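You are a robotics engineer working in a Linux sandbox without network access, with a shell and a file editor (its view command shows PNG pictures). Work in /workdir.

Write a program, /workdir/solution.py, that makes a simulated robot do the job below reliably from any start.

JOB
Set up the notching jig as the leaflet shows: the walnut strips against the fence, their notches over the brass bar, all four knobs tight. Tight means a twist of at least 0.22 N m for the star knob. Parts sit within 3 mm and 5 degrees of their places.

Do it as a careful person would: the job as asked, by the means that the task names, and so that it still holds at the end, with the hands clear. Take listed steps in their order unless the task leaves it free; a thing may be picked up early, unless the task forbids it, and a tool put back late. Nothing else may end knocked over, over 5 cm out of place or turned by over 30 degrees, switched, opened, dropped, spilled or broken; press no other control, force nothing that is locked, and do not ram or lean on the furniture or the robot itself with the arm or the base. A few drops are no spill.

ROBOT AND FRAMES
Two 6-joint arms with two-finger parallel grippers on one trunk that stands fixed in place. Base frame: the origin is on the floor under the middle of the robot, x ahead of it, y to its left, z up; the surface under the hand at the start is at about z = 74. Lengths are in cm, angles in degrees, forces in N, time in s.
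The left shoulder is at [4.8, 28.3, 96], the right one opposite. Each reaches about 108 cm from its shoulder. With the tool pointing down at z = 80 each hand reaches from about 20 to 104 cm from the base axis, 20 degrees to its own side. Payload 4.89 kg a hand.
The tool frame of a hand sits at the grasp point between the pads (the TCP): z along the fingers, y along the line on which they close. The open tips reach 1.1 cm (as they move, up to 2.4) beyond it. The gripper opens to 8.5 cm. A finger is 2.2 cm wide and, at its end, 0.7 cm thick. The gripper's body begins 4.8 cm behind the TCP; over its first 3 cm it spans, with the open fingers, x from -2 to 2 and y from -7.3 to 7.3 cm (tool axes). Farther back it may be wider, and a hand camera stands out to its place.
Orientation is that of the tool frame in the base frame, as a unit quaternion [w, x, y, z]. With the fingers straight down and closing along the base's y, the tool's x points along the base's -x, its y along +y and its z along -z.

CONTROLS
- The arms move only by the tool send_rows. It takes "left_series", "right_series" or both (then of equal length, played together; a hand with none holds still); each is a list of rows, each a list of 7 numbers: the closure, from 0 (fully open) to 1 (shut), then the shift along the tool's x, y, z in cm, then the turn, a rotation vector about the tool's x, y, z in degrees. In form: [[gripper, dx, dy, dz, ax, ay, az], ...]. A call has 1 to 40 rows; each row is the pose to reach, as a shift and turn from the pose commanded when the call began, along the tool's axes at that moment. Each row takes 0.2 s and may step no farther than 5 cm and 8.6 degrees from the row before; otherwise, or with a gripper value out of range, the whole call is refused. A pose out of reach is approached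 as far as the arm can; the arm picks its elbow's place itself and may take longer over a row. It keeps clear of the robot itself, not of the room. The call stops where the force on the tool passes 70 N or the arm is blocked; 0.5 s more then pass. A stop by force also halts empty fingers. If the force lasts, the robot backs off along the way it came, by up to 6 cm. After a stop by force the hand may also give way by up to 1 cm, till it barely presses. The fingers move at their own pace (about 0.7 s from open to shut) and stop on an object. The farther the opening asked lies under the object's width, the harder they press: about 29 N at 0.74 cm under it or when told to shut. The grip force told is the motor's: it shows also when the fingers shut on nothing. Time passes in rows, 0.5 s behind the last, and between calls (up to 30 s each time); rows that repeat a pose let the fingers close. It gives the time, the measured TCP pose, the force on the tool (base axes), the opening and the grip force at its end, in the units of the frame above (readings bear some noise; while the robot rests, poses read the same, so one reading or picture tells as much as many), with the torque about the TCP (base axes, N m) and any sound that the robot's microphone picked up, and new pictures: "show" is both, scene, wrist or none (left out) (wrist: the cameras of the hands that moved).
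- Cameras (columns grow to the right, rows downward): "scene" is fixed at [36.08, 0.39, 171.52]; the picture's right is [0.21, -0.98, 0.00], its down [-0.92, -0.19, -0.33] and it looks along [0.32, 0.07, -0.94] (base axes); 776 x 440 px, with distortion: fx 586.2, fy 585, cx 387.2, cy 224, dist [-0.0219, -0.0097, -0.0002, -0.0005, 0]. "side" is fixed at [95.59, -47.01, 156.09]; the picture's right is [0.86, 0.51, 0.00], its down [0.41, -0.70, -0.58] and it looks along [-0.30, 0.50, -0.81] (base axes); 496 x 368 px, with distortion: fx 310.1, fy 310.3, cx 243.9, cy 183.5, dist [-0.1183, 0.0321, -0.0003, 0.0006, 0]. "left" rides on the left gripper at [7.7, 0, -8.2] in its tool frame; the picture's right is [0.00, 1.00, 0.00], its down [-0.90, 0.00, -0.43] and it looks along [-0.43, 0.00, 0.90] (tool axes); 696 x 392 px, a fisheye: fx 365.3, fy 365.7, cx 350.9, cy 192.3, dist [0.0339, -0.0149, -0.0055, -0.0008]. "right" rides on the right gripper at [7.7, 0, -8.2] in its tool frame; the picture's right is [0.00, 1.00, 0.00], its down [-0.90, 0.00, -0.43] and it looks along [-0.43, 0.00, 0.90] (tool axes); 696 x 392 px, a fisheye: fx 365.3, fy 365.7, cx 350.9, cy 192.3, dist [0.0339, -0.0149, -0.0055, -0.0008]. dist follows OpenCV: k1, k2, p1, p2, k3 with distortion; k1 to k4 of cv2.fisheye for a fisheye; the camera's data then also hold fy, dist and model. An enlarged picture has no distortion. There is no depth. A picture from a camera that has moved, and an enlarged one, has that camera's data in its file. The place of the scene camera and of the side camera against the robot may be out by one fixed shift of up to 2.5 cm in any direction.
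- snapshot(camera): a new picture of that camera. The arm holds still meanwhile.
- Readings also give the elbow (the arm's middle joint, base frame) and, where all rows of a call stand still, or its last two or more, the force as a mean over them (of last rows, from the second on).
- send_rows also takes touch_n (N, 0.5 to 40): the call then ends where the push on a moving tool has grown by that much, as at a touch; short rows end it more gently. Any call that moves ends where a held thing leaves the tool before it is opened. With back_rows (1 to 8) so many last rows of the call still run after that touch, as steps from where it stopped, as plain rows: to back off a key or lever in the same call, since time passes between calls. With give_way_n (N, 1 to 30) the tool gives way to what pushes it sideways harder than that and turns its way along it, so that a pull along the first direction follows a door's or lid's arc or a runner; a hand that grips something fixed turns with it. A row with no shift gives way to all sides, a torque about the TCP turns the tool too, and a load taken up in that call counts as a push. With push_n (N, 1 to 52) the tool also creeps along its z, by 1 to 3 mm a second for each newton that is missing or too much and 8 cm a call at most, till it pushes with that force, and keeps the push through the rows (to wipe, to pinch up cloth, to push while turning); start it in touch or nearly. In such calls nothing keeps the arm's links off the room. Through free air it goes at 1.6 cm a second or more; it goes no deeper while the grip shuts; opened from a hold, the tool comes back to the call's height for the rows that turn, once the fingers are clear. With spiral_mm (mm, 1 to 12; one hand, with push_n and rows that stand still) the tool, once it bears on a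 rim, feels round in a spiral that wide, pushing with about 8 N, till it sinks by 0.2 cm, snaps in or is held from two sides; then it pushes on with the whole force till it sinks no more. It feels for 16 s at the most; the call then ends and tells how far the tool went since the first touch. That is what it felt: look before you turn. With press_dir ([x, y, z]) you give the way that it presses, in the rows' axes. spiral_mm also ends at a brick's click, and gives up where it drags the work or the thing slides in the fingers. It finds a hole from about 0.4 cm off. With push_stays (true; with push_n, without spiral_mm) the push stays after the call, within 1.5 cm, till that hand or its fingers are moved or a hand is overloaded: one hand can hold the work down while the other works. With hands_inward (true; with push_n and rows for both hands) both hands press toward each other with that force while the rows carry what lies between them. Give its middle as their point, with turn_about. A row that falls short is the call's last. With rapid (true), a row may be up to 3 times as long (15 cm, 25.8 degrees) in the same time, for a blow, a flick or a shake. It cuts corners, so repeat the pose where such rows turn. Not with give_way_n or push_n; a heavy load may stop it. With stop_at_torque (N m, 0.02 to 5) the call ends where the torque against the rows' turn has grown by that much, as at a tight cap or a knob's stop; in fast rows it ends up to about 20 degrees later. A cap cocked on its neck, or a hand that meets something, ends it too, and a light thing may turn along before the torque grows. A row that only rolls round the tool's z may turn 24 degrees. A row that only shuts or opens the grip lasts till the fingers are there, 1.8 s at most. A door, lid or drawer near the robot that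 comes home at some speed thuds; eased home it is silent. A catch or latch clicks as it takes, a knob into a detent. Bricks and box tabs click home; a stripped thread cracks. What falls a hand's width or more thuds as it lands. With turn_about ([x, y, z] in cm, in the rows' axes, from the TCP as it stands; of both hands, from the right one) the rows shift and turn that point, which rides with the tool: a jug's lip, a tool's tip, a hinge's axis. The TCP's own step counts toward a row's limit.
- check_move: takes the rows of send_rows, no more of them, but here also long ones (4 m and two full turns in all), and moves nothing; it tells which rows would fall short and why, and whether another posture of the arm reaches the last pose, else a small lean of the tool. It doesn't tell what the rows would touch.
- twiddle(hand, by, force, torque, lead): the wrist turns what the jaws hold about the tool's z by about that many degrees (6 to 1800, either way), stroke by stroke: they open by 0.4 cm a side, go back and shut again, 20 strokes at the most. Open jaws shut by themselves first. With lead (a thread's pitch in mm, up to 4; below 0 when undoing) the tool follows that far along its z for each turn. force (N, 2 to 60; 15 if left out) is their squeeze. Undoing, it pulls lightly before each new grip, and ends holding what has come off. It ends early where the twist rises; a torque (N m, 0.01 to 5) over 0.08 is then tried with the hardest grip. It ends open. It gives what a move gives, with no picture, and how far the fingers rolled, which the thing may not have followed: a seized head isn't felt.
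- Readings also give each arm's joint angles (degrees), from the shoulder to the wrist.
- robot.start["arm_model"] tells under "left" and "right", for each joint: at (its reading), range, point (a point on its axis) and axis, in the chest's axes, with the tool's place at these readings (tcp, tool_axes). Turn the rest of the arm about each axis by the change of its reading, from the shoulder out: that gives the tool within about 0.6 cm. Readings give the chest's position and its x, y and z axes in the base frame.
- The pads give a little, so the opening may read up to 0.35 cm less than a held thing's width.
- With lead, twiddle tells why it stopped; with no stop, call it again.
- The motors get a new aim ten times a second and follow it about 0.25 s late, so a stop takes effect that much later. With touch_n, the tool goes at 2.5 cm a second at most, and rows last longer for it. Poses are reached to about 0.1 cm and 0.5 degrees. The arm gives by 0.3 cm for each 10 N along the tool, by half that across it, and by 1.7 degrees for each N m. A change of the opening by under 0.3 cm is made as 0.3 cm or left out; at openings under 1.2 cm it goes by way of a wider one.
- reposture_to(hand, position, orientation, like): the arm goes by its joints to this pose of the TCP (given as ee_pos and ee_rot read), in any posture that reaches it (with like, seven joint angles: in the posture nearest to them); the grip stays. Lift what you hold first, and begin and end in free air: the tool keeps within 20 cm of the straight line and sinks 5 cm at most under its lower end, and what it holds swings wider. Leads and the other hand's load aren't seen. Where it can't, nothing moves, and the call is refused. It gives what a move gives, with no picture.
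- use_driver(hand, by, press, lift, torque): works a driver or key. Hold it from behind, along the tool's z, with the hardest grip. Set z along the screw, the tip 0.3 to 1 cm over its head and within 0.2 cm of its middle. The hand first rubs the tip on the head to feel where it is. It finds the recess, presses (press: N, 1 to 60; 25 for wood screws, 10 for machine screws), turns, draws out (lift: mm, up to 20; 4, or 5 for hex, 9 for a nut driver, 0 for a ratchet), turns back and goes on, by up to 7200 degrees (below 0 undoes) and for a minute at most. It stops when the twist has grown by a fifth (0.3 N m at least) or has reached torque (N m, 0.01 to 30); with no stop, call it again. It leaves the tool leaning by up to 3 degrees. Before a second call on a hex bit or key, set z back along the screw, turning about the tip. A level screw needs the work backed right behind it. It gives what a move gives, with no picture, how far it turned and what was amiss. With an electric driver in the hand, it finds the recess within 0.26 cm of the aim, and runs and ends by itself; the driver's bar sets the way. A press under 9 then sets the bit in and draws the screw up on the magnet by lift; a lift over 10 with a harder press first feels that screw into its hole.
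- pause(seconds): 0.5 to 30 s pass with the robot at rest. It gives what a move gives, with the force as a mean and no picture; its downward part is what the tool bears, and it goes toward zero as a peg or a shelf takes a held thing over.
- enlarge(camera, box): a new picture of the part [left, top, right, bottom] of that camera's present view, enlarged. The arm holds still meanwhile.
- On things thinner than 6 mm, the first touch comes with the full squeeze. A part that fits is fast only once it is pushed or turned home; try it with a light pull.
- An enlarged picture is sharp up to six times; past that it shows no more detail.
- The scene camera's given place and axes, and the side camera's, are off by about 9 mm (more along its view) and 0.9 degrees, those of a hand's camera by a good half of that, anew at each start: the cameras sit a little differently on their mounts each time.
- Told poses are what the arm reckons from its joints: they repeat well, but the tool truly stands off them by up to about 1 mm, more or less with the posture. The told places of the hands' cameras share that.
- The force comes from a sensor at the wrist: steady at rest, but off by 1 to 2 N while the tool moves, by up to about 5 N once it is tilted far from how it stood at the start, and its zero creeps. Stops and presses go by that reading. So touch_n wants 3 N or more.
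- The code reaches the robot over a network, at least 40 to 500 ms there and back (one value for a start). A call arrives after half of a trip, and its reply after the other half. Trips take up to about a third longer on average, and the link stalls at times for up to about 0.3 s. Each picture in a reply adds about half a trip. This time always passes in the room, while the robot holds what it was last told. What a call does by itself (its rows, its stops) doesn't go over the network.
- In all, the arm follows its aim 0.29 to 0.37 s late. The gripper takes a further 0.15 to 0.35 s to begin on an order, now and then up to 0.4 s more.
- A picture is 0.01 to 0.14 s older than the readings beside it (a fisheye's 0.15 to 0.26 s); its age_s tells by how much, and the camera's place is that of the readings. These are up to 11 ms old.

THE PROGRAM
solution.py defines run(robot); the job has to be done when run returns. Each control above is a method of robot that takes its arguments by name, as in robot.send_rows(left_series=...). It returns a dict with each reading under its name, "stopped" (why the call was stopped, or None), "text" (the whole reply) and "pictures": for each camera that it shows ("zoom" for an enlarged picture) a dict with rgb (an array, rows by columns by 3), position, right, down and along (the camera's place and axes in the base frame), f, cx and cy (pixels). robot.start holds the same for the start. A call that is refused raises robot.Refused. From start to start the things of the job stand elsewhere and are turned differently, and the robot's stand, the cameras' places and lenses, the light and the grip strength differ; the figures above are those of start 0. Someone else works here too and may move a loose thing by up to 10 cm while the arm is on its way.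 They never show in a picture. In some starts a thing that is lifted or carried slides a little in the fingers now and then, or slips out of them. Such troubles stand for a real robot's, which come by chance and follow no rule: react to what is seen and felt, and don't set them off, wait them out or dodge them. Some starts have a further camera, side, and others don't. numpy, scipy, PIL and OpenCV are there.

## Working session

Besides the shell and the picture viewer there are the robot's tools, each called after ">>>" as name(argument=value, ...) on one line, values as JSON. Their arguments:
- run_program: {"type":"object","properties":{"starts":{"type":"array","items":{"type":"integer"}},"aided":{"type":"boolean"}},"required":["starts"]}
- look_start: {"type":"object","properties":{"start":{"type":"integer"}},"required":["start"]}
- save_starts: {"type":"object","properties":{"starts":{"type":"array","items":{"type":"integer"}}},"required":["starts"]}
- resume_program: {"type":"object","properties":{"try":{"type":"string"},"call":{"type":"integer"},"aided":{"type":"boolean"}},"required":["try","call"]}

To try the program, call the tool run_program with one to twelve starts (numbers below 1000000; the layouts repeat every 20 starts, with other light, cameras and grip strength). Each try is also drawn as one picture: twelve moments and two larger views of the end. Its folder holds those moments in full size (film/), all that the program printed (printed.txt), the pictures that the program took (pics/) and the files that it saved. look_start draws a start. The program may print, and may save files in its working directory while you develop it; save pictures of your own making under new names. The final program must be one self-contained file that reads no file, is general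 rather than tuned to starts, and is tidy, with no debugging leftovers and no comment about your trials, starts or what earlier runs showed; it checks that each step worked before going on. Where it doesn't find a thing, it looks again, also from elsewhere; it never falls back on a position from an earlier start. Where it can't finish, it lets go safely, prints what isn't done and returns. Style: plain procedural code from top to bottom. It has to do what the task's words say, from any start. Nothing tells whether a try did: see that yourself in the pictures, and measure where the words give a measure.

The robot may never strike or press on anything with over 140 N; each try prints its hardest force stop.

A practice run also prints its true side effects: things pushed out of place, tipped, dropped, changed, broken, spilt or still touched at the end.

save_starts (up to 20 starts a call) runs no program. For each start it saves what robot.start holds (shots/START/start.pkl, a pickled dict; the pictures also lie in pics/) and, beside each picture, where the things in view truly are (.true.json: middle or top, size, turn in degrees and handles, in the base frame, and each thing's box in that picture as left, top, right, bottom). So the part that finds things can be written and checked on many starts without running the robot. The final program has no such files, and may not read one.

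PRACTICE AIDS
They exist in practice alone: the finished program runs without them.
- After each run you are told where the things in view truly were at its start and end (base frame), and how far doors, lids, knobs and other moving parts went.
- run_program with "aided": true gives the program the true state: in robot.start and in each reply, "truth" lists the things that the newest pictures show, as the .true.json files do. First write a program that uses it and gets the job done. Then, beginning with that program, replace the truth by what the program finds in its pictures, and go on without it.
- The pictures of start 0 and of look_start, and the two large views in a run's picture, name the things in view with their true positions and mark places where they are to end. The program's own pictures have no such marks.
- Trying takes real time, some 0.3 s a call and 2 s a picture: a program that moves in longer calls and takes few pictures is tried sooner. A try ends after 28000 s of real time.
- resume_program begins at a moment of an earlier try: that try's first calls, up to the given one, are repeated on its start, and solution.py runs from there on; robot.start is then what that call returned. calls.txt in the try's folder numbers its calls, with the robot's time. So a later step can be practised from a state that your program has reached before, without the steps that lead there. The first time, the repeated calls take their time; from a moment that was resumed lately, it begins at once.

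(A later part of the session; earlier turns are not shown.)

```bash
cd /workdir && cat src/b_see.py
```

```text
# ---------------------------------------------------------------- cameras

def make_view(camera, picture):
    """A picture with its camera's told pose (axes as columns) and, for a hand, the fingers that are in its way."""
    view = dict(picture, camera=camera, blocks=[])
    u, _, vt = np.linalg.svd(np.array([picture["right"], picture["down"], picture["along"]], float).T)
    view["told"] = np.array(picture["position"], float), u @ vt
    view["smooth"] = cv2.GaussianBlur(picture["rgb"].astype(np.float32), (0, 0), 0.8)
    if camera in HANDS:
        view["tool"] = tool(camera)
        view["blocks"] = finger_blocks(camera)
    return view


def finger_blocks(hand):
    """Boxes (pose, low corner, high corner) that hold the fingers and the gripper's body."""
    half, tip = gap(hand) / 2, tip_depth(gap(hand))
    boxes = [((-2.2, -7.5, -16), (2.2, 7.5, -4.6))]
    for sign in (1, -1):
        for low, high in (((-1.25, half - 0.03, -5), (1.25, half + 1.0, tip + 0.15)),
                          ((-1.5, half + 0.6, -5), (1.5, half + 2.4, tip - 1.8))):
            corners = np.array([low, high]) * (1, sign, 1)
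            boxes.append((corners.min(0), corners.max(0)))
    return [(tool(hand), np.array(low, float), np.array(high, float)) for low, high in boxes]


def camera_pose(view, correction=None):
    """The told pose, put right by a shift and turn on the mount (6 numbers) and a shift in the base frame."""
    if correction is None:
        correction = S["correction"][view["camera"]]
    position, rotation = chain(view["told"], (correction[:3], turn(correction[3:])))
    return position + S["camera shift"][view["camera"]], rotation


def project(view, points, correction=None):
    position, rotation = camera_pose(view, correction)
    local = (np.asarray(points, float) - position) @ rotation
    depth = np.maximum(local[..., 2], 1e-3)
    x, y = local[..., 0] / depth, local[..., 1] / depth
    k, r2 = view.get("dist"), x * x + y * y
    if k is not None and view["model"] == "fisheye":
        radius = np.sqrt(r2) + 1e-12
        angle = np.arctan(radius)
        scale = angle * np.polyval([*k[::-1], 1], angle ** 2) / radius
        x, y = x * scale, y * scale
    elif k is not None:
        scale = np.polyval([k[4], k[1], k[0], 1], np.minimum(r2, 1.2))
        x, y = (x * scale + 2 * k[2] * x * y + k[3] * (r2 + 2 * x * x),
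                y * scale + k[2] * (r2 + 2 * y * y) + 2 * k[3] * x * y)
    return np.stack([view["f"] * x + view["cx"], view.get("fy", view["f"]) * y + view["cy"]], -1)


def in_picture(view, pixels, margin=2):
    height, width = view["rgb"].shape[:2]
    return ((pixels > margin) & (pixels < (width - 1 - margin, height - 1 - margin))).all(-1)


def hidden(view, points, blocks=()):
    """Which points lie behind the fingers or behind other boxes."""
    eye = camera_pose(view)[0]
    behind = np.zeros(points.shape[:-1], bool)
    for (position, rotation), low, high in [*view["blocks"], *blocks]:
        origin, rays = (eye - position) @ rotation, (points - eye) @ rotation + 1e-9
        a, b = (low - origin) / rays, (high - origin) / rays
        enter, leave = np.minimum(a, b).max(-1), np.maximum(a, b).min(-1)
        behind |= (enter < leave) & (enter < 0.997) & (leave > 0)
    return behind


def pixel_size(view, point):
    return np.linalg.norm(point - camera_pose(view)[0]) / view["f"]


def snapshot(camera):
    return make_view(camera, call("snapshot", camera=camera)["pictures"][camera])


def close_up(hand, point, radius):
    """An enlarged picture of what lies within the radius of the point."""
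    view = dict(S["lens"][hand], told=chain(tool(hand), S["mount"][hand]))
    height, width = view["rgb"].shape[:2]
    half = np.clip(radius / pixel_size(view, point), 60, height / 2 - 2)
    middle = np.clip(project(view, point), half, (width - half, height - half))
    box = [int(value) for value in (*(middle - half), *(middle + half))]
    return make_view(hand, call("enlarge", camera=hand, box=box)["pictures"]["zoom"])


def viewpoint(hand, point, distance, yaw=0.0, pitch=0.0, above=0.0):
    """The tool's pose at which the camera has the point so many degrees above its picture's middle."""
    rotation = pointing_down(yaw, pitch)
    seen = chain(S["mount"][hand], (distance * turn(above, 0, 0) @ UP, np.eye(3)))[0]
    return np.array(point, float) - rotation @ seen, rotation


# ---------------------------------------------------------------- shapes
# A shape is an array of samples of its edges: point, tangent and the normals of the two faces that meet there.

def edge(start, end, normal_a, normal_b, spacing):
    start, end = np.array(start, float), np.array(end, float)
    count = max(3, int(np.linalg.norm(end - start) / spacing))
    return [(start + share * (end - start), unit(end - start), normal_a, normal_b)
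            for share in (np.arange(count) + 1) / (count + 1)]


def outline(corners, z, spacing):
    """A closed line that is drawn on a level face."""
    return [sample for a, b in zip(corners, np.roll(corners, -1, 0))
            for sample in edge((*a, z), (*b, z), UP, UP, spacing)]


def rectangle(x0, x1, y0, y1):
    return np.array([(x0, y0), (x1, y0), (x1, y1), (x0, y1)], float)


def ring(x, y, z, radius, count=16, ripple=0.0, normal=UP):
    """A circle on a level face; with a ripple, a six-pointed star."""
    def point(angle):
        reach = radius + ripple * np.cos(6 * angle)
        return np.array([x + reach * np.cos(angle), y + reach * np.sin(angle), z])
    return [(point(a), unit(point(a + 0.01) - point(a - 0.01)), normal, normal)
            for a in (np.arange(count) + 0.5) * 2 * np.pi / count]


def prism(profile, half_width, spacing):
    """The edges of an anticlockwise (x, z) profile that is drawn out along y."""
    corners = np.array([(x, 0, z) for x, z in profile], float)
    across, samples = np.array([0.0, 1.0, 0.0]), []
    normals = np.cross(across, unit(np.roll(corners, -1, 0) - corners))
    for i, corner in enumerate(corners):
        following = corners[(i + 1) % len(corners)]
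        for side in (across, -across):
            samples += edge(corner + half_width * side, following + half_width * side, normals[i], side, spacing)
        samples += edge(corner - half_width * across, corner + half_width * across, normals[i - 1], normals[i],
                        min(spacing, half_width / 3))
    return samples


def block(half_length, half_width, height, spacing):
    return prism([(-half_length, -height), (half_length, -height), (half_length, 0), (-half_length, 0)],
                 half_width, spacing)


# Each thing has its origin on its top face, at its middle or its hole, and its length along x.
# The board alone is longer in y: its x runs from the hold-down studs toward the fence.
BOARD_HEIGHT = 2.0
STUD_TOP = 4.6
FENCE_STUDS = [(5.6, 11.2), (5.6, -11.2)]
ARM_STUDS = [(-2.0, 7.2), (-2.0, -7.2)]
SLOT = rectangle(-2.65, 3.45, -0.325, 0.325)
MARK = rectangle(-3.02, 8.0, -3.9, -3.3)
ARM_PROFILE = [(-4.2, -3.2), (-2.8, -3.2), (-2.8, -1.2), (5.2, -1.2), (5.2, -0.3), (4.7, 0), (-4.2, 0)]
SHAPES = {
    "board": outline(rectangle(-8, 8, -15.5, 15.5), 0, 1.0) + outline(SLOT, 0, 0.4) + outline(MARK, 0, 0.6),
    "fence": block(15, 2.1, 3.2, 0.8) + ring(11.2, 0, 0, 0.45) + ring(-11.2, 0, 0, 0.45),
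    "bar": block(3, 0.3, 1.7, 0.25),
    "strip": block(10.8, 0.35, 2.0, 0.5),
    "arm": prism(ARM_PROFILE, 1.2, 0.4) + ring(0, 0, 0, 0.45),
    "knob": ring(0, 0, 0, 0.5, 24) + ring(0, 0, 0, 0.655, 48, 0.1) + ring(0, 0, 0, 1.6, 48, 0.25),
}
SHAPES = {kind: np.array(samples, float) for kind, samples in SHAPES.items()}
BOXES = {
    "board": [((-8, -15.5, -2), (8, 15.5, 0))],
    "fence": [((-15, -2.1, -3.2), (15, 2.1, 0))],
    "bar": [((-3, -0.3, -1.7), (3, 0.3, 0))],
    "strip": [((-10.8, -0.35, -2), (10.8, 0.35, 0))],
    "arm": [((-4.2, -1.2, -1.2), (4.7, 1.2, 0)), ((-4.2, -1.2, -3.2), (-2.8, 1.2, -1.2))],
    "knob": [((-1.7, -1.7, -1.4), (1.7, 1.7, 0)), ((-0.9, -0.9, -2.4), (0.9, 0.9, -1.4))],
}


def blocks_of(kind, pose, grown=0.0):
    return [(pose, np.array(low) - grown, np.array(high) + grown) for low, high in BOXES[kind]]


def placed_blocks():
    return [box for kind, pose in S["placed"] for box in blocks_of(kind, pose, -0.02)]


# ---------------------------------------------------------------- fitting shapes to pictures

def visible_samples(view, kind, pose, blocks):
    shape = SHAPES[kind]
    points = place_points(pose, shape[:, 0])
    sight = unit(camera_pose(view)[0] - points)
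    facing = np.sort(np.einsum("nij,nj->ni", shape[:, 2:] @ pose[1].T, sight), axis=1)
    shown = (facing[:, 0] > 0.2) | ((facing[:, 0] < 0) & (facing[:, 1] > 0))
    shown &= in_picture(view, project(view, points), 5)
    return shape[shown & ~hidden(view, points, [*blocks, *blocks_of(kind, pose, -0.04)])]


def find_edges(view, pose, samples, reach):
    """For each sample: the nearby edge in the picture, the normal it was sought along, and its contrast."""
    points = place_points(pose, samples[:, 0])
    pixels = project(view, points)
    along = unit(project(view, points + 0.02 * samples[:, 1] @ pose[1].T) - pixels)
    normals = along[:, ::-1] * (-1, 1)
    steps = np.arange(-reach - 1.5, reach + 1.51, 0.5)
    profile = 0
    for slide in (-1.5, 0, 1.5):
        grid = ((pixels + slide * along)[:, None] + steps[:, None] * normals[:, None]).astype(np.float32)
        profile += cv2.remap(view["smooth"], grid, None, cv2.INTER_LINEAR, borderMode=cv2.BORDER_REPLICATE) / 3
    slope, steps = np.linalg.norm(profile[:, 4:] - profile[:, :-4], axis=2), steps[2:-2]
    before, middle, after = slope[:, :-2], slope[:, 1:-1], slope[:, 2:]
    peaks = middle * ((middle >= after) & (middle > before))
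    best = np.arange(len(pixels)), np.argmax(np.sqrt(peaks) * np.exp(-0.5 * (steps[1:-1] / reach) ** 2), axis=1)
    fine = 0.5 * (before[best] - after[best]) / np.minimum(before[best] - 2 * middle[best] + after[best], -1e-6)
    offsets = steps[1:-1][best[1]] + 0.5 * np.clip(fine, -1, 1)
    return pixels + offsets[:, None] * normals, normals, peaks[best]


def fit_numbers(kind, views, model, spread, reaches, blocks=()):
    """Finds the numbers, each near zero within its spread, at which model(numbers) -> (pose, camera correction)
    lays the shape on the pictures' edges. Gives them with the share of the visible samples that lie on an edge."""
    spread, numbers, share = np.array(spread, float), np.zeros(len(spread)), 0.0
    for reach in reaches:
        pose, correction = model(numbers)
        matches, shown = [], 0
        for view in views:
            if correction is not None:
                S["correction"][view["camera"]] = correction
            samples = visible_samples(view, kind, pose, blocks)
            if len(samples):
                size = pixel_size(view, place_points(pose, samples[:, 0].mean(0)))
                pixels = max(2.5, reach / size)
                found, normals, contrast = find_edges(view, pose, samples, pixels)
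                good = contrast > 5
                matches.append((view, samples[good, 0], found[good], normals[good], max(0.6, pixels / 4),
                                max(1.0, 0.04 / size)))
                shown += len(samples)
        if sum(len(match[1]) for match in matches) < 10:
            return numbers, 0.0

        def misses(values):
            at, fix = model(values)
            return np.concatenate([((project(view, place_points(at, points), fix) - found) * normals).sum(1)
                                   for view, points, found, normals, _, _ in matches])

        scale, near = (np.concatenate([np.full(len(match[1]), match[i]) for match in matches]) for i in (4, 5))
        miss = misses(numbers)
        slopes = np.stack([(misses(numbers + 1e-3 * axis) - miss) / 1e-3 for axis in np.eye(len(spread))], 1)
        change = np.zeros(len(spread))
        for _ in range(8):
            weights = 0.25 / (scale ** 2 + (miss + slopes @ change) ** 2)
            change = -np.linalg.solve(slopes.T @ (weights[:, None] * slopes) + np.diag(spread ** -2),
                                      slopes.T @ (weights * miss) + numbers / spread ** 2)
        numbers = numbers + change
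        share = np.sum(np.abs(miss + slopes @ change) < near) / shown
    return numbers, share


def fit(kind, pose, views, spread, reaches=(0.5, 0.3, 0.15, 0.08, 0.05), blocks=(), axes=None):
    """The pose near the given one that fits the pictures, and how well it does (0 to 1).
    The spread tells how far it may be off: three shifts and three turns along the axes (those of the base)."""
    axes = np.eye(3) if axes is None else axes

    def model(numbers):
        return (pose[0] + axes @ numbers[:3], turn(axes @ numbers[3:]) @ pose[1]), None

    numbers, share = fit_numbers(kind, views, model, spread, reaches, blocks)
    return model(numbers)[0], share


def calibrate(hand):
    """Looks at the board from several sides to learn how the camera sits on this hand, and where the board is."""
    views = []
    for yaw, pitch, distance in ((0, 15, 32), (0, -20, 24), (50, 10, 26), (100, -5, 21), (0, 5, 19),
                                 (-100, -5, 21), (-50, 10, 26)):
        move(hand, viewpoint(hand, S["board"][0], distance, yaw * SIDE[hand], pitch), rest=2)
        views.append(close_up(hand, S["board"][0], 20))
    terms = np.vstack([np.hstack([view["tool"][1], np.eye(3)]) for view in views])
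    offsets = np.concatenate([view["told"][0] - view["tool"][0] for view in views])
    mount, drift = np.split(np.linalg.lstsq(terms, offsets, rcond=None)[0], 2)
    S["mount"][hand] = mount, S["mount"][hand][1]
    S["camera shift"][hand] = -drift
    board = S["board"]
    board = fit("board", board, views[:1], (2, 2, 0.01, 0.01, 0.01, 3), (1.5, 1.0, 0.5, 0.3))[0]

    def model(numbers):
        return (board[0] + numbers[:3], turn_z(numbers[3]) @ board[1]), numbers[4:]

    numbers, share = fit_numbers("board", views, model, (1, 1, 1, 2, 1, 1, 1, 1, 1, 1),
                                 (1.2, 1.0, 0.7, 0.4, 0.25, 0.12, 0.08, 0.05))
    if share < 0.6:
        raise Failed("the %s camera does not make out the board" % hand)
    board, S["correction"][hand] = model(numbers)
    return board


def start_up(robot):
    cameras = robot.start["pictures"]
    S.clear()
    S.update({"robot": robot, "now": dict(robot.start), "table": 74.0, "placed": [], "lens": {}, "mount": {},
              "closure": {hand: 0.0 for hand in HANDS}, "shift": {hand: np.zeros(3) for hand in HANDS},
              "correction": {camera: np.zeros(6) for camera in cameras},
              "camera shift": {camera: np.zeros(3) for camera in cameras}})
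    for hand in HANDS:
        S["lens"][hand] = make_view(hand, cameras[hand])
        S["mount"][hand] = chain(inverse(tool(hand)), S["lens"][hand]["told"])
```

```bash
cd /workdir && cat src/d_work.py && cat src/dev.py && cat /tmp/exp_full.py
```

```text
# ---------------------------------------------------------------- taking parts

WIDTH = {"fence": 4.2, "bar": 0.6, "strip": 0.7, "arm": 2.4, "knob": 3.5}
OPENING = {"fence": 5.8, "bar": 1.8, "strip": 1.9, "arm": 3.8, "knob": 5.0}
GRIP_DEPTH = {"fence": 2.5, "bar": 0.75, "strip": 1.0, "arm": 1.0, "knob": 1.3}
GRIP_OFFSET = {"fence": 0.0, "bar": 0.0, "strip": -4.0, "arm": 0.0, "knob": 0.0}
RADIUS = {"fence": 17.0, "bar": 5.0, "strip": 13.0, "arm": 7.0, "knob": 3.5}
SYMMETRY = {"fence": 180, "bar": 180, "strip": 180, "arm": 360, "knob": 60}
RESTING = (1.0, 1.0, 0.05, 0.2, 0.2, 5.0)


def turned_toward(kind, pose, yaw):
    """The same part, with its axes named so that its heading comes nearest to the yaw."""
    period = SYMMETRY[kind]
    return pose[0], pose[1] @ turn_z(period * np.round(wrap(yaw - heading(pose[1])) / period))


def grip_pose(kind, pose, flip=0):
    height = tip_depth(WIDTH[kind]) - GRIP_DEPTH[kind]
    return chain(pose, (np.array([GRIP_OFFSET[kind], 0, height]), pointing_down(flip)))


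def pick_up(hand, kind, pose, yaw):
    move(hand, viewpoint(hand, pose[0], max(18, 1.8 * RADIUS[kind]), 0, 10), opening=FULL_GAP, rest=1)
    view = close_up(hand, pose[0], RADIUS[kind] + 1)
    pose, share = fit(kind, pose, [view], RESTING)
    report("look", kind, pose, share, view)
    pose = turned_toward(kind, pose, yaw)
    flip = 180 if abs(wrap(heading(pose[1]) - 15)) > 140 else 0
    grip = grip_pose(kind, pose, flip)
    back = -grip[1][:, 2]
    travel(hand, (grip[0] + (GRIP_DEPTH[kind] + 1.0) * back, grip[1]), S["table"] + 11, opening=OPENING[kind], rest=1)
    move(hand, grip, step=0.5, touch_n=5)
    set_fingers(hand, 0)
    held = chain(inverse(tool(hand)), pose)
    nudge(hand, 2 * back, step=1)
    return held


def held_pose(hand, kind, held, views):
    pose, share = fit(kind, chain(tool(hand), held), views, (0.6, 0.1, 0.3, 0.7, 4, 0.7), axes=tool(hand)[1])
    report("held", kind, pose, share, views[-1], chain(tool(hand), held))
    return chain(inverse(tool(hand)), pose)


def check_board(view, blocks=()):
    board, share = fit("board", S["board"], [view], (0.5, 0.5, 0.01, 0.02, 0.02, 2), blocks=[*blocks, *placed_blocks()])
    report("board", "board", board, share, view, S["board"], [*blocks, *placed_blocks()])
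    change = chain(board, inverse(S["board"]))
    S["placed"] = [(kind, chain(change, pose)) for kind, pose in S["placed"]]
    S["board"] = board


def bring(hand, kind, held, spot, clearance):
    """Carries the part to so far above its spot on the board, and lines it up there."""
    def hover():
        return chain(raised(on_board(*spot), clearance), inverse(held))

    travel(hand, hover(), max(hover()[0][2], S["board"][0][2] + 10), step=2.5, rest=2)
    check_board(snapshot(hand), blocks_of(kind, chain(tool(hand), held), 0.3))
    views = [close_up(hand, tool(hand)[0] if kind != "strip" else chain(tool(hand), held)[0] + (0, 8, 0), RADIUS[kind])]
    if kind == "fence":
        other = OTHER[hand]
        move(other, (on_board(8.6, 21 * SIDE[other], 16)[0], pointing_down(0)), rest=2)
        views.append(close_up(other, on_board(5.6, 11.2 * SIDE[other], 6)[0], 8))
        views[-1]["blocks"] += finger_blocks(hand)
    held = held_pose(hand, kind, held, views)
    settle_at(hand, hover(), 0.06)
    return held


def lower(hand, held, spot, push):
    """Lowers the part toward its spot till it bears; tells how far above the spot it stopped."""
    above = chain(tool(hand), held)[0][2] - on_board(*spot)[0][2]
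    nudge(hand, -(above + 0.3) * UP, step=0.3, touch_n=push)
    at = chain(inverse(on_board(*spot)), chain(tool(hand), held))
    report("lowered", "", at, 0, None)
    return at[0][2]


def let_go(hand, opening):
    set_fingers(hand, opening)
    nudge(hand, (S["board"][0][2] + 10 - tool(hand)[0][2]) * UP, step=2)


def roll(hand, angle, step=22, sink=0.0, **options):
    """Turns the tool about its own axis, clockwise as seen from above."""
    count = int(np.ceil(abs(angle) / step))
    rows = [[S["closure"][hand], 0, 0, sink * k / count, 0, 0, angle * k / count] for k in range(1, count + 1)]
    return call("send_rows", **{hand + "_series": rows}, **options)


def put_fence():
    hand, spot = "right", (5.6, 0, 3.2, 90)
    held = pick_up(hand, "fence", next_loose("fence"), 90)
    held = bring(hand, "fence", held, spot, STUD_TOP + 0.5)
    park("left")
    lower(hand, held, spot, 10)
    let_go(hand, 5.6)
    S["placed"].append(("fence", on_board(*spot)))


def put_knob(stud):
    hand, spot = "right", (*stud, 5.6, 15)
    held = pick_up(hand, "knob", next_loose("knob"), 0)
    held = bring(hand, "knob", held, spot, 1.9)
    lower(hand, held, spot, 4)
    stroke = 120
    for _ in range(14):
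        if roll(hand, stroke, sink=0.125 * stroke / 360, stop_at_torque=0.12)["stopped"]:
            break
        set_fingers(hand, 4.7)
        stroke = 240
        roll(hand, -stroke)
        set_fingers(hand, 0)
    tighten(hand)
    let_go(hand, 4.9)
    S["placed"].append(("knob", on_board(*spot)))


def put_bar():
    hand, spot = "left", (0.4, 0, 1.0, 0)
    held = pick_up(hand, "bar", next_loose("bar"), 0)
    held = bring(hand, "bar", held, spot, 4.2)
    lower(hand, held, spot, 8)
    let_go(hand, 1.8)
    S["placed"].append(("bar", on_board(*spot)))


def put_strip(index):
    hand, spot = "left", (-0.4, 0, 2.0, -90)
    held = pick_up(hand, "strip", next_loose("strip"), 0)
    held = bring(hand, "strip", held, spot, 2.3)
    lower(hand, held, spot, 5)
    let_go(hand, 1.3)
    home = 3.15 - 0.7 * index
    height, yaw = tip_depth(5) + 0.2, heading(S["board"][1])
    travel(hand, (on_board(-2.4, 0, height)[0], pointing_down(yaw)), S["board"][0][2] + 8, opening=5, rest=1)
    move(hand, (on_board(home - 1.45 + 0.1, 0, height)[0], pointing_down(yaw)), step=0.3, touch_n=3)
    report("pushed", "", chain(inverse(S["board"]), tool(hand)), 0, None)
    move(hand, (on_board(home - 2.0, 0, height)[0], pointing_down(yaw)),
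         (on_board(home - 2.0, 0, 10)[0], pointing_down(yaw)), step=2)
    S["placed"].append(("strip", on_board(home, 0, 2.0, -90)))


def put_arm(stud):
    hand, spot = "right", (*stud, 3.2, 0)
    held = pick_up(hand, "arm", next_loose("arm"), 0)
    held = bring(hand, "arm", held, spot, 3.1)
    lower(hand, held, spot, 6)
    let_go(hand, 3.6)
    S["placed"].append(("arm", on_board(*spot)))


# ======== dev
import time, pickle, os, traceback
np.set_printoptions(precision=2, suppress=True, linewidth=200)
LOG=[]
_call=call
VERB=[True]
def call(name, **a):
    r=_call(name, **a)
    S['n']=S.get('n',0)+1
    if 'truth' in r and r.get('pictures'): S['truth']=r['truth']
    if name not in('snapshot','enlarge','check_move') and VERB[0]:
        h=a.get('hand') or ('left' if 'left_series' in a else 'right')
        o={k:v for k,v in a.items() if not k.endswith('series') and k!='hand'}
        extra=[l for l in r['text'].split('\n') if not l.startswith(('clock','left_','right_','chest','left joints','right joints'))]
        p,R=tool(h)
        print(f"  #{S['n']} {r.get('clock')} {name[:4]} {h[0]} {o or ''} p{p} y{heading(R):.1f} l{lean(R):.1f} F{force(h)} T{S['now'][h+'_torque']} g{gap(h)}/{S['now'][h+'_finger_force']}", ' | '.join(extra)[:400])
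    return r
_mv=make_view
def make_view(c,p):
    v=_mv(c,p); v['n']=S.get('n',0); return v
def truth(name,t=None): return [x for x in (t or S.get('truth') or S['robot'].start['truth']) if name in x['name']]
def tell(name='',cam='scene'):
    call('snapshot',camera=cam)
    for x in truth(name): print('   TRUE',x['name'],x['centre'],x['yaw'],x['tilt'],{k:v for k,v in x.items() if k not in('name','centre','size','yaw','tilt','foot_top_z','box')} or '')
def fp(p): return f"{p[0]} y{heading(p[1]):.2f} t{turn_vector(turn_z(-heading(p[1]))@p[1])[:2]}"
def draw(view,kind,pose,name,blocks=()):
    im=view['rgb'].copy(); s=visible_samples(view,kind,pose,blocks)
    if len(s):
        q=project(view,place_points(pose,s[:,0])); f,n,c=find_edges(view,pose,s,3)
        for a,b,k in zip(q,f,c): cv2.circle(im,tuple(int(t) for t in np.round(a*8)),10,(0,80,255) if k>5 and np.linalg.norm(a-b)<1.5 else (255,0,0),-1,cv2.LINE_AA,3)
    cv2.imwrite(name+'.jpg',im[...,::-1])
def save_state(name='state'):
    pickle.dump({k:v for k,v in S.items() if k not in('robot',)},open(name+'.pkl','wb'))
def load_state(path):
    st=pickle.load(open(path,'rb')); now=S['now']; S.update(st); S['now']=now
    for h in HANDS:
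        if S['now'][h+'_finger_force']<5: S['closure'][h]=float(np.clip(1-gap(h)/8.5,0,1))
        else: S['closure'][h]=1.0
def resume(robot,path):
    S.clear(); S.update(pickle.load(open(path,'rb'))); S['robot']=robot
    call('pause',seconds=0.5)
def report(tag,kind,pose,share,view,ref=None,blocks=()):
    print(f"{tag} {kind} {fp(pose)} q={share:.2f}", ('d='+fp(chain(inverse(ref),pose))) if ref is not None else '')
    if view is not None: draw(view,kind,pose,f"d{view['n']:03d}_{tag}_{kind}",blocks)
def true_pose(t):
    n=t['name']; c=np.array(t['centre'],float); y=t['yaw']
    if 'board' in n: return 'board',level(c-(0,0,1.3),y+90)
    if 'fence' in n: return 'fence',level(c+(0,0,1.6),y)
    if 'bar' in n and 'brass' in n: return 'bar',level(c+(0,0,.85),y+90)
    if 'walnut' in n: return 'strip',level(c+(0,0,1),y)
    if 'knob' in n: return 'knob',level(c+(0,0,1.2),y+30)
    if 'hold-down' in n:
        R=turn_z(y+90)@turn(0,t['tilt'],0); return 'arm',(c+R@[-.5,0,1.6],R)
    return None,None
def next_loose(kind):
    return S['loose'][kind].pop(0)
def tighten(hand):
    set_fingers(hand,4.7); roll(hand,-120); set_fingers(hand,0)
    for i in range(10):
        roll(hand,2); 
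        if S['now'][hand+'_torque'][2]>0.7: break
    call('pause',seconds=1)
def run(robot):
    start_up(robot)
    S['loose']={k:[] for k in SHAPES}
    for t in robot.start['truth']:
        k,p=true_pose(t)
        if k: S['loose'][k].append(p)
    S['board']=S['loose']['board'][0]
    park('right')
    bl=calibrate('left'); S['board']=bl
    park('left')
    br=calibrate('right')
    d=bl[0]-br[0]; S['shift']['right']=d; S['camera shift']['right']=S['camera shift']['right']+d
    steps=[put_fence,lambda:put_knob(FENCE_STUDS[0]),lambda:put_knob(FENCE_STUDS[1]),lambda:(park('right'),put_bar()),*[lambda i=i:put_strip(i) for i in range(4)],lambda:(park('left'),put_arm(ARM_STUDS[0])),lambda:put_arm(ARM_STUDS[1]),lambda:put_knob(ARM_STUDS[0]),lambda:put_knob(ARM_STUDS[1])]
    for i,f in enumerate(steps):
        save_state(f'state{i}'); print('STEP',i,'after call',S['n'])
        f()
    park('right'); tell()
```

```bash
cd /workdir && ls runs/010_start0 runs/010_start0/pics runs/011_start0 | head -200; cat vis.py; cat tools/tab.py tools/mont.py; cat shots/0/pics/000_scene.true.json | head -80; ls shots/0/pics; nproc; free -g
```

```text
runs/010_start0:
calls.txt
d032_look_fence.jpg
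d038_board_board.jpg
d041_held_fence.jpg
d051_look_knob.jpg
d057_board_board.jpg
d058_held_knob.jpg
d087_look_knob.jpg
d093_board_board.jpg
d094_held_knob.jpg
d122_look_bar.jpg
d128_board_board.jpg
d129_held_bar.jpg
d135_look_strip.jpg
d141_board_board.jpg
d142_held_strip.jpg
d154_look_strip.jpg
d160_board_board.jpg
d161_held_strip.jpg
d171_look_strip.jpg
d177_board_board.jpg
d178_held_strip.jpg
d188_look_strip.jpg
d194_board_board.jpg
d195_held_strip.jpg
d208_look_arm.jpg
d214_board_board.jpg
d215_held_arm.jpg
d222_look_arm.jpg
d228_board_board.jpg
d229_held_arm.jpg
d238_look_knob.jpg
d244_board_board.jpg
d245_held_knob.jpg
d305_look_knob.jpg
d311_board_board.jpg
d312_held_knob.jpg
film
film.png
pics
printed.txt
solution.py
state0.pkl
state1.pkl
state10.pkl
state11.pkl
state2.pkl
state3.pkl
state4.pkl
state5.pkl
state6.pkl
state7.pkl
state8.pkl
state9.pkl

runs/010_start0/pics:
000_left.json
000_left.png
000_right.json
000_right.png
000_scene.json
000_scene.png
000_side.json
000_side.png
003_zoom.json
003_zoom.png
006_zoom.json
006_zoom.png
008_zoom.json
008_zoom.png
011_zoom.json
011_zoom.png
013_zoom.json
013_zoom.png
016_zoom.json
016_zoom.png
018_zoom.json
018_zoom.png
022_zoom.json
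022_zoom.png
025_zoom.json
025_zoom.png
027_zoom.json
027_zoom.png
030_zoom.json
030_zoom.png
032_zoom.json
032_zoom.png
035_zoom.json
035_zoom.png
037_zoom.json
037_zoom.png
040_zoom.json
040_zoom.png
048_right.json
048_right.png
049_zoom.json
049_zoom.png
051_zoom.json
051_zoom.png
064_zoom.json
064_zoom.png
072_right.json
072_right.png
073_zoom.json
073_zoom.png
108_zoom.json
108_zoom.png
115_right.json
115_right.png
116_zoom.json
116_zoom.png
148_zoom.json
148_zoom.png
155_left.json
155_left.png
156_zoom.json
156_zoom.png
163_zoom.json
163_zoom.png
170_left.json
170_left.png
171_zoom.json
171_zoom.png
184_zoom.json
184_zoom.png
191_left.json
191_left.png
192_zoom.json
192_zoom.png
203_zoom.json
203_zoom.png
210_left.json
210_left.png
211_zoom.json
211_zoom.png
222_zoom.json
222_zoom.png
229_left.json
229_left.png
230_zoom.json
230_zoom.png
244_zoom.json
244_zoom.png
251_right.json
251_right.png
252_zoom.json
252_zoom.png
259_zoom.json
259_zoom.png
266_right.json
266_right.png
267_zoom.json
267_zoom.png
276_zoom.json
276_zoom.png
283_right.json
283_right.png
284_zoom.json
284_zoom.png
349_zoom.json
349_zoom.png
355_right.json
355_right.png
356_zoom.json
356_zoom.png
420_scene.json
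420_scene.png

runs/011_start0:
calls.txt
film
film.png
pics
printed.txt
solution.py
import numpy as np, cv2
from scipy.spatial.transform import Rotation as Rot
from scipy.optimize import least_squares
def Rz(a): return Rot.from_euler('z',a,degrees=True).as_matrix()
def Rv(v): return Rot.from_rotvec(v,degrees=True).as_matrix()
FIX={k:np.zeros(6) for k in ('left','right','scene','side')}
def mkview(cam,pic):
    v=dict(pic); v['cam']=cam
    v['p0']=np.array(pic['position'],float)
    U,_,Vt=np.linalg.svd(np.array([pic['right'],pic['down'],pic['along']],float)); v['R0']=U@Vt
    v['img']=cv2.GaussianBlur(pic['rgb'].astype(np.float32),(0,0),0.8)
    return v
def eye(v,fix=None):
    c=FIX[v['cam']] if fix is None else fix
    return v['p0']+c[:3]@v['R0'],Rv(c[3:])@v['R0']
def project(v,P,fix=None):
    p,R=eye(v,fix); q=(np.asarray(P,float)-p)@R.T
    z=np.maximum(q[...,2],1e-3); x,y=q[...,0]/z,q[...,1]/z
    k=v.get('dist')
    if k is not None:
        r2=x*x+y*y
        if v['model']=='fisheye':
            r=np.sqrt(r2)+1e-12; t=np.arctan(r); t2=t*t
            s=t*(1+t2*(k[0]+t2*(k[1]+t2*(k[2]+t2*k[3]))))/r; x,y=x*s,y*s
        else:
            m=np.minimum(r2,1.5); s=1+m*(k[0]+m*(k[1]+m*k[4]))
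            x,y=x*s+2*k[2]*x*y+k[3]*(r2+2*x*x),y*s+k[2]*(r2+2*y*y)+2*k[3]*x*y
    return np.stack([v['f']*x+v['cx'],v.get('fy',v['f'])*y+v['cy']],-1)
def ortho(v,z,x0,x1,y0,y1,res):
    X,Y=np.meshgrid(np.arange(x1,x0,-res),np.arange(y1,y0,-res),indexing='ij')
    uv=project(v,np.stack([X,Y,np.full_like(X,z)],-1)).astype(np.float32)
    return cv2.remap(v['rgb'],uv[...,0],uv[...,1],cv2.INTER_LINEAR)
def measure(v,P,T,reach):
    u=project(v,P); t=project(v,P+0.02*T)-u; t/=np.linalg.norm(t,axis=1,keepdims=True)+1e-9
    n=np.stack([-t[:,1],t[:,0]],1)
    s=np.arange(-reach-2,reach+2.01,0.5)
    g=(u[:,None,None]+s[None,:,None,None]*n[:,None,None]+np.array([-2,-1,0,1,2.])[None,None,:,None]*t[:,None,None]).astype(np.float32)
    N=len(u)
    prof=cv2.remap(v['img'],g[...,0].reshape(N,-1),g[...,1].reshape(N,-1),cv2.INTER_LINEAR).reshape(N,len(s),5,3).mean(2)
    d=np.linalg.norm(prof[:,4:]-prof[:,:-4],axis=2); s=s[2:-2]
    peak=np.zeros_like(d); peak[:,1:-1]=d[:,1:-1]*((d[:,1:-1]>=d[:,2:])&(d[:,1:-1]>d[:,:-2]))
    k=np.clip(np.argmax(np.sqrt(peak)*np.exp(-0.5*(s/reach)**2),1),1,len(s)-2); i=np.arange(N)
    a,b,c=d[i,k-1],d[i,k],d[i,k+1]
    off=s[k]+0.5*np.clip(0.5*(a-c)/np.minimum(a-2*b+c,-1e-6),-1,1)
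    H,W=v['img'].shape[:2]
    ok=(peak[i,k]>7)&(u[:,0]>reach+4)&(u[:,0]<W-reach-4)&(u[:,1]>reach+4)&(u[:,1]<H-reach-4)
    return u+off[:,None]*n,n,ok
import pickle,sys,json,glob
for s in sys.argv[1:]:
    st=pickle.load(open(f'shots/{s}/start.pkl','rb'))
    print('==',s,st['left_ee_pos'],st['right_ee_pos'],st['chest position'],st['chest axes'][0],list(st['pictures']), {k:(v['rgb'].shape[:2],round(v['f'])) for k,v in st['pictures'].items()}, st['pictures']['scene']['position'])
    seen={}
    for f in glob.glob(f'shots/{s}/pics/*.true.json'):
        for t in json.load(open(f))['things']:
            seen[(t['name'],tuple(t['centre']))]=t
    for k in sorted(seen):
        t=seen[k]; print('  ',t['name'][:9],t['centre'],t['size'],t['yaw'],t['tilt'] or '',{k:v for k,v in t.items() if k not in('name','centre','size','yaw','tilt','foot_top_z','box')} or '')
import sys
from PIL import Image, ImageDraw
out=sys.argv[1]; cols=int(sys.argv[2]); scale=float(sys.argv[3]); fs=sys.argv[4:]
ims=[Image.open(f).convert('RGB') for f in fs]
ims=[i.resize((int(i.width*scale),int(i.height*scale)),Image.LANCZOS) for i in ims]
w=max(i.width for i in ims); h=max(i.height for i in ims)
rows=(len(ims)+cols-1)//cols
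M=Image.new('RGB',(w*cols,h*rows))
for k,i in enumerate(ims):
    M.paste(i,((k%cols)*w,(k//cols)*h))
    ImageDraw.Draw(M).text(((k%cols)*w+3,(k//cols)*h+3),'/'.join(fs[k].split('/')[-3:]),fill=(255,255,0))
M.save(out)
{"time_s": 0.0, "things": [{"name": "notching board", "centre": [69.5, 2.9, 77.3], "size": [31.0, 16.0, 6.6], "yaw": -90.0, "tilt": 0, "foot_top_z": [74.0, 80.6], "box": [313, 165, 505, 288]}, {"name": "pine fence", "centre": [54.9, 3.2, 75.6], "size": [30.0, 4.2, 3.2], "yaw": -93.0, "tilt": 0, "foot_top_z": [74.0, 77.2], "box": [300, 265, 483, 342]}, {"name": "brass index bar", "centre": [48.7, 25.8, 74.8], "size": [0.6, 6.0, 1.7], "yaw": 139.0, "tilt": 0, "foot_top_z": [74.0, 75.7], "box": [239, 295, 262, 326]}, {"name": "walnut strip", "centre": [69.5, 34.2, 75.7], "size": [21.6, 0.7, 2.0], "yaw": 0.0, "tilt": 0, "foot_top_z": [74.7, 76.7], "box": [217, 132, 259, 245]}, {"name": "walnut strip", "centre": [69.5, 30.6, 75.7], "size": [21.6, 0.7, 2.0], "yaw": 0.0, "tilt": 0, "foot_top_z": [74.7, 76.7], "box": [237, 136, 278, 250]}, {"name": "walnut strip", "centre": [69.5, 27.0, 75.7], "size": [21.6, 0.7, 2.0], "yaw": 0.0, "tilt": 0, "foot_top_z": [74.7, 76.7], "box": [257, 140, 296, 254]}, {"name": "walnut strip", "centre": [69.5, 23.4, 75.7], "size": [21.6, 0.7, 2.0], "yaw": 0.0, "tilt": 0, "foot_top_z": [74.7, 76.7], "box": [278, 144, 315, 259]}, {"name": "hold-down arm", "centre": [61.8, -24.4, 75.6], "size": [2.4, 9.4, 3.2], "yaw": -147.0, "tilt": 0, "foot_top_z": [74.0, 77.2], "box": [529, 282, 590, 318]}, {"name": "hold-down arm", "centre": [47.9, -10.2, 74.8], "size": [2.4, 9.4, 3.2], "yaw": 14.0, "tilt": 14, "foot_top_z": [72.1, 77.4], "box": [432, 353, 492, 371]}, {"name": "star knob", "centre": [83.5, -22.6, 75.2], "size": [3.5, 4.0, 2.4], "yaw":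 -47.0, "tilt": 0, "foot_top_z": [74.0, 76.4], "box": [553, 171, 577, 192]}, {"name": "star knob", "centre": [71.6, -22.5, 75.2], "size": [3.5, 4.0, 2.4], "yaw": -89.0, "tilt": 0, "foot_top_z": [74.0, 76.4], "box": [545, 231, 568, 254]}, {"name": "star knob", "centre": [77.0, -16.4, 75.2], "size": [3.5, 4.0, 2.4], "yaw": 82.0, "tilt": 0, "foot_top_z": [74.0, 76.4], "box": [514, 196, 537, 218]}, {"name": "star knob", "centre": [85.7, -30.7, 75.2], "size": [3.5, 4.0, 2.4], "yaw": 58.0, "tilt": 0, "foot_top_z": [74.0, 76.4], "box": [599, 170, 621, 187]}]}000_left.json
000_left.png
000_left.true.json
000_right.json
000_right.png
000_right.true.json
000_scene.json
000_scene.png
000_scene.true.json
000_side.json
000_side.png
000_side.true.json
2
               total        used        free      shared  buff/cache   available
Mem:               3           0           3           0           0           3
Swap:              0           0           0
```

View /workdir/start0/pics/000_scene.png

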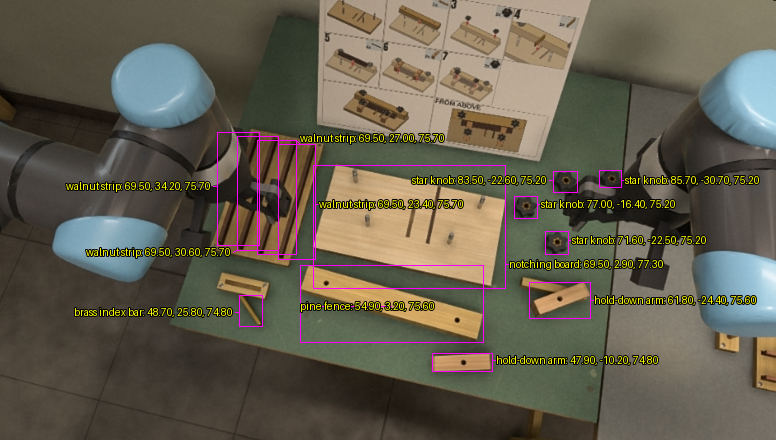

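```bash
cd /workdir && python3 tools/mont.py /tmp/m1.png 3 0.8 shots/[0-9]/pics/000_scene.png && python3 tools/mont.py /tmp/m2.png 4 0.65 $(for i in 0 1 2 3 4 5 6 7 8 9; do echo shots/$i/pics/000_left.png shots/$i/pics/000_right.png; done)
```

```text
(no output)
```

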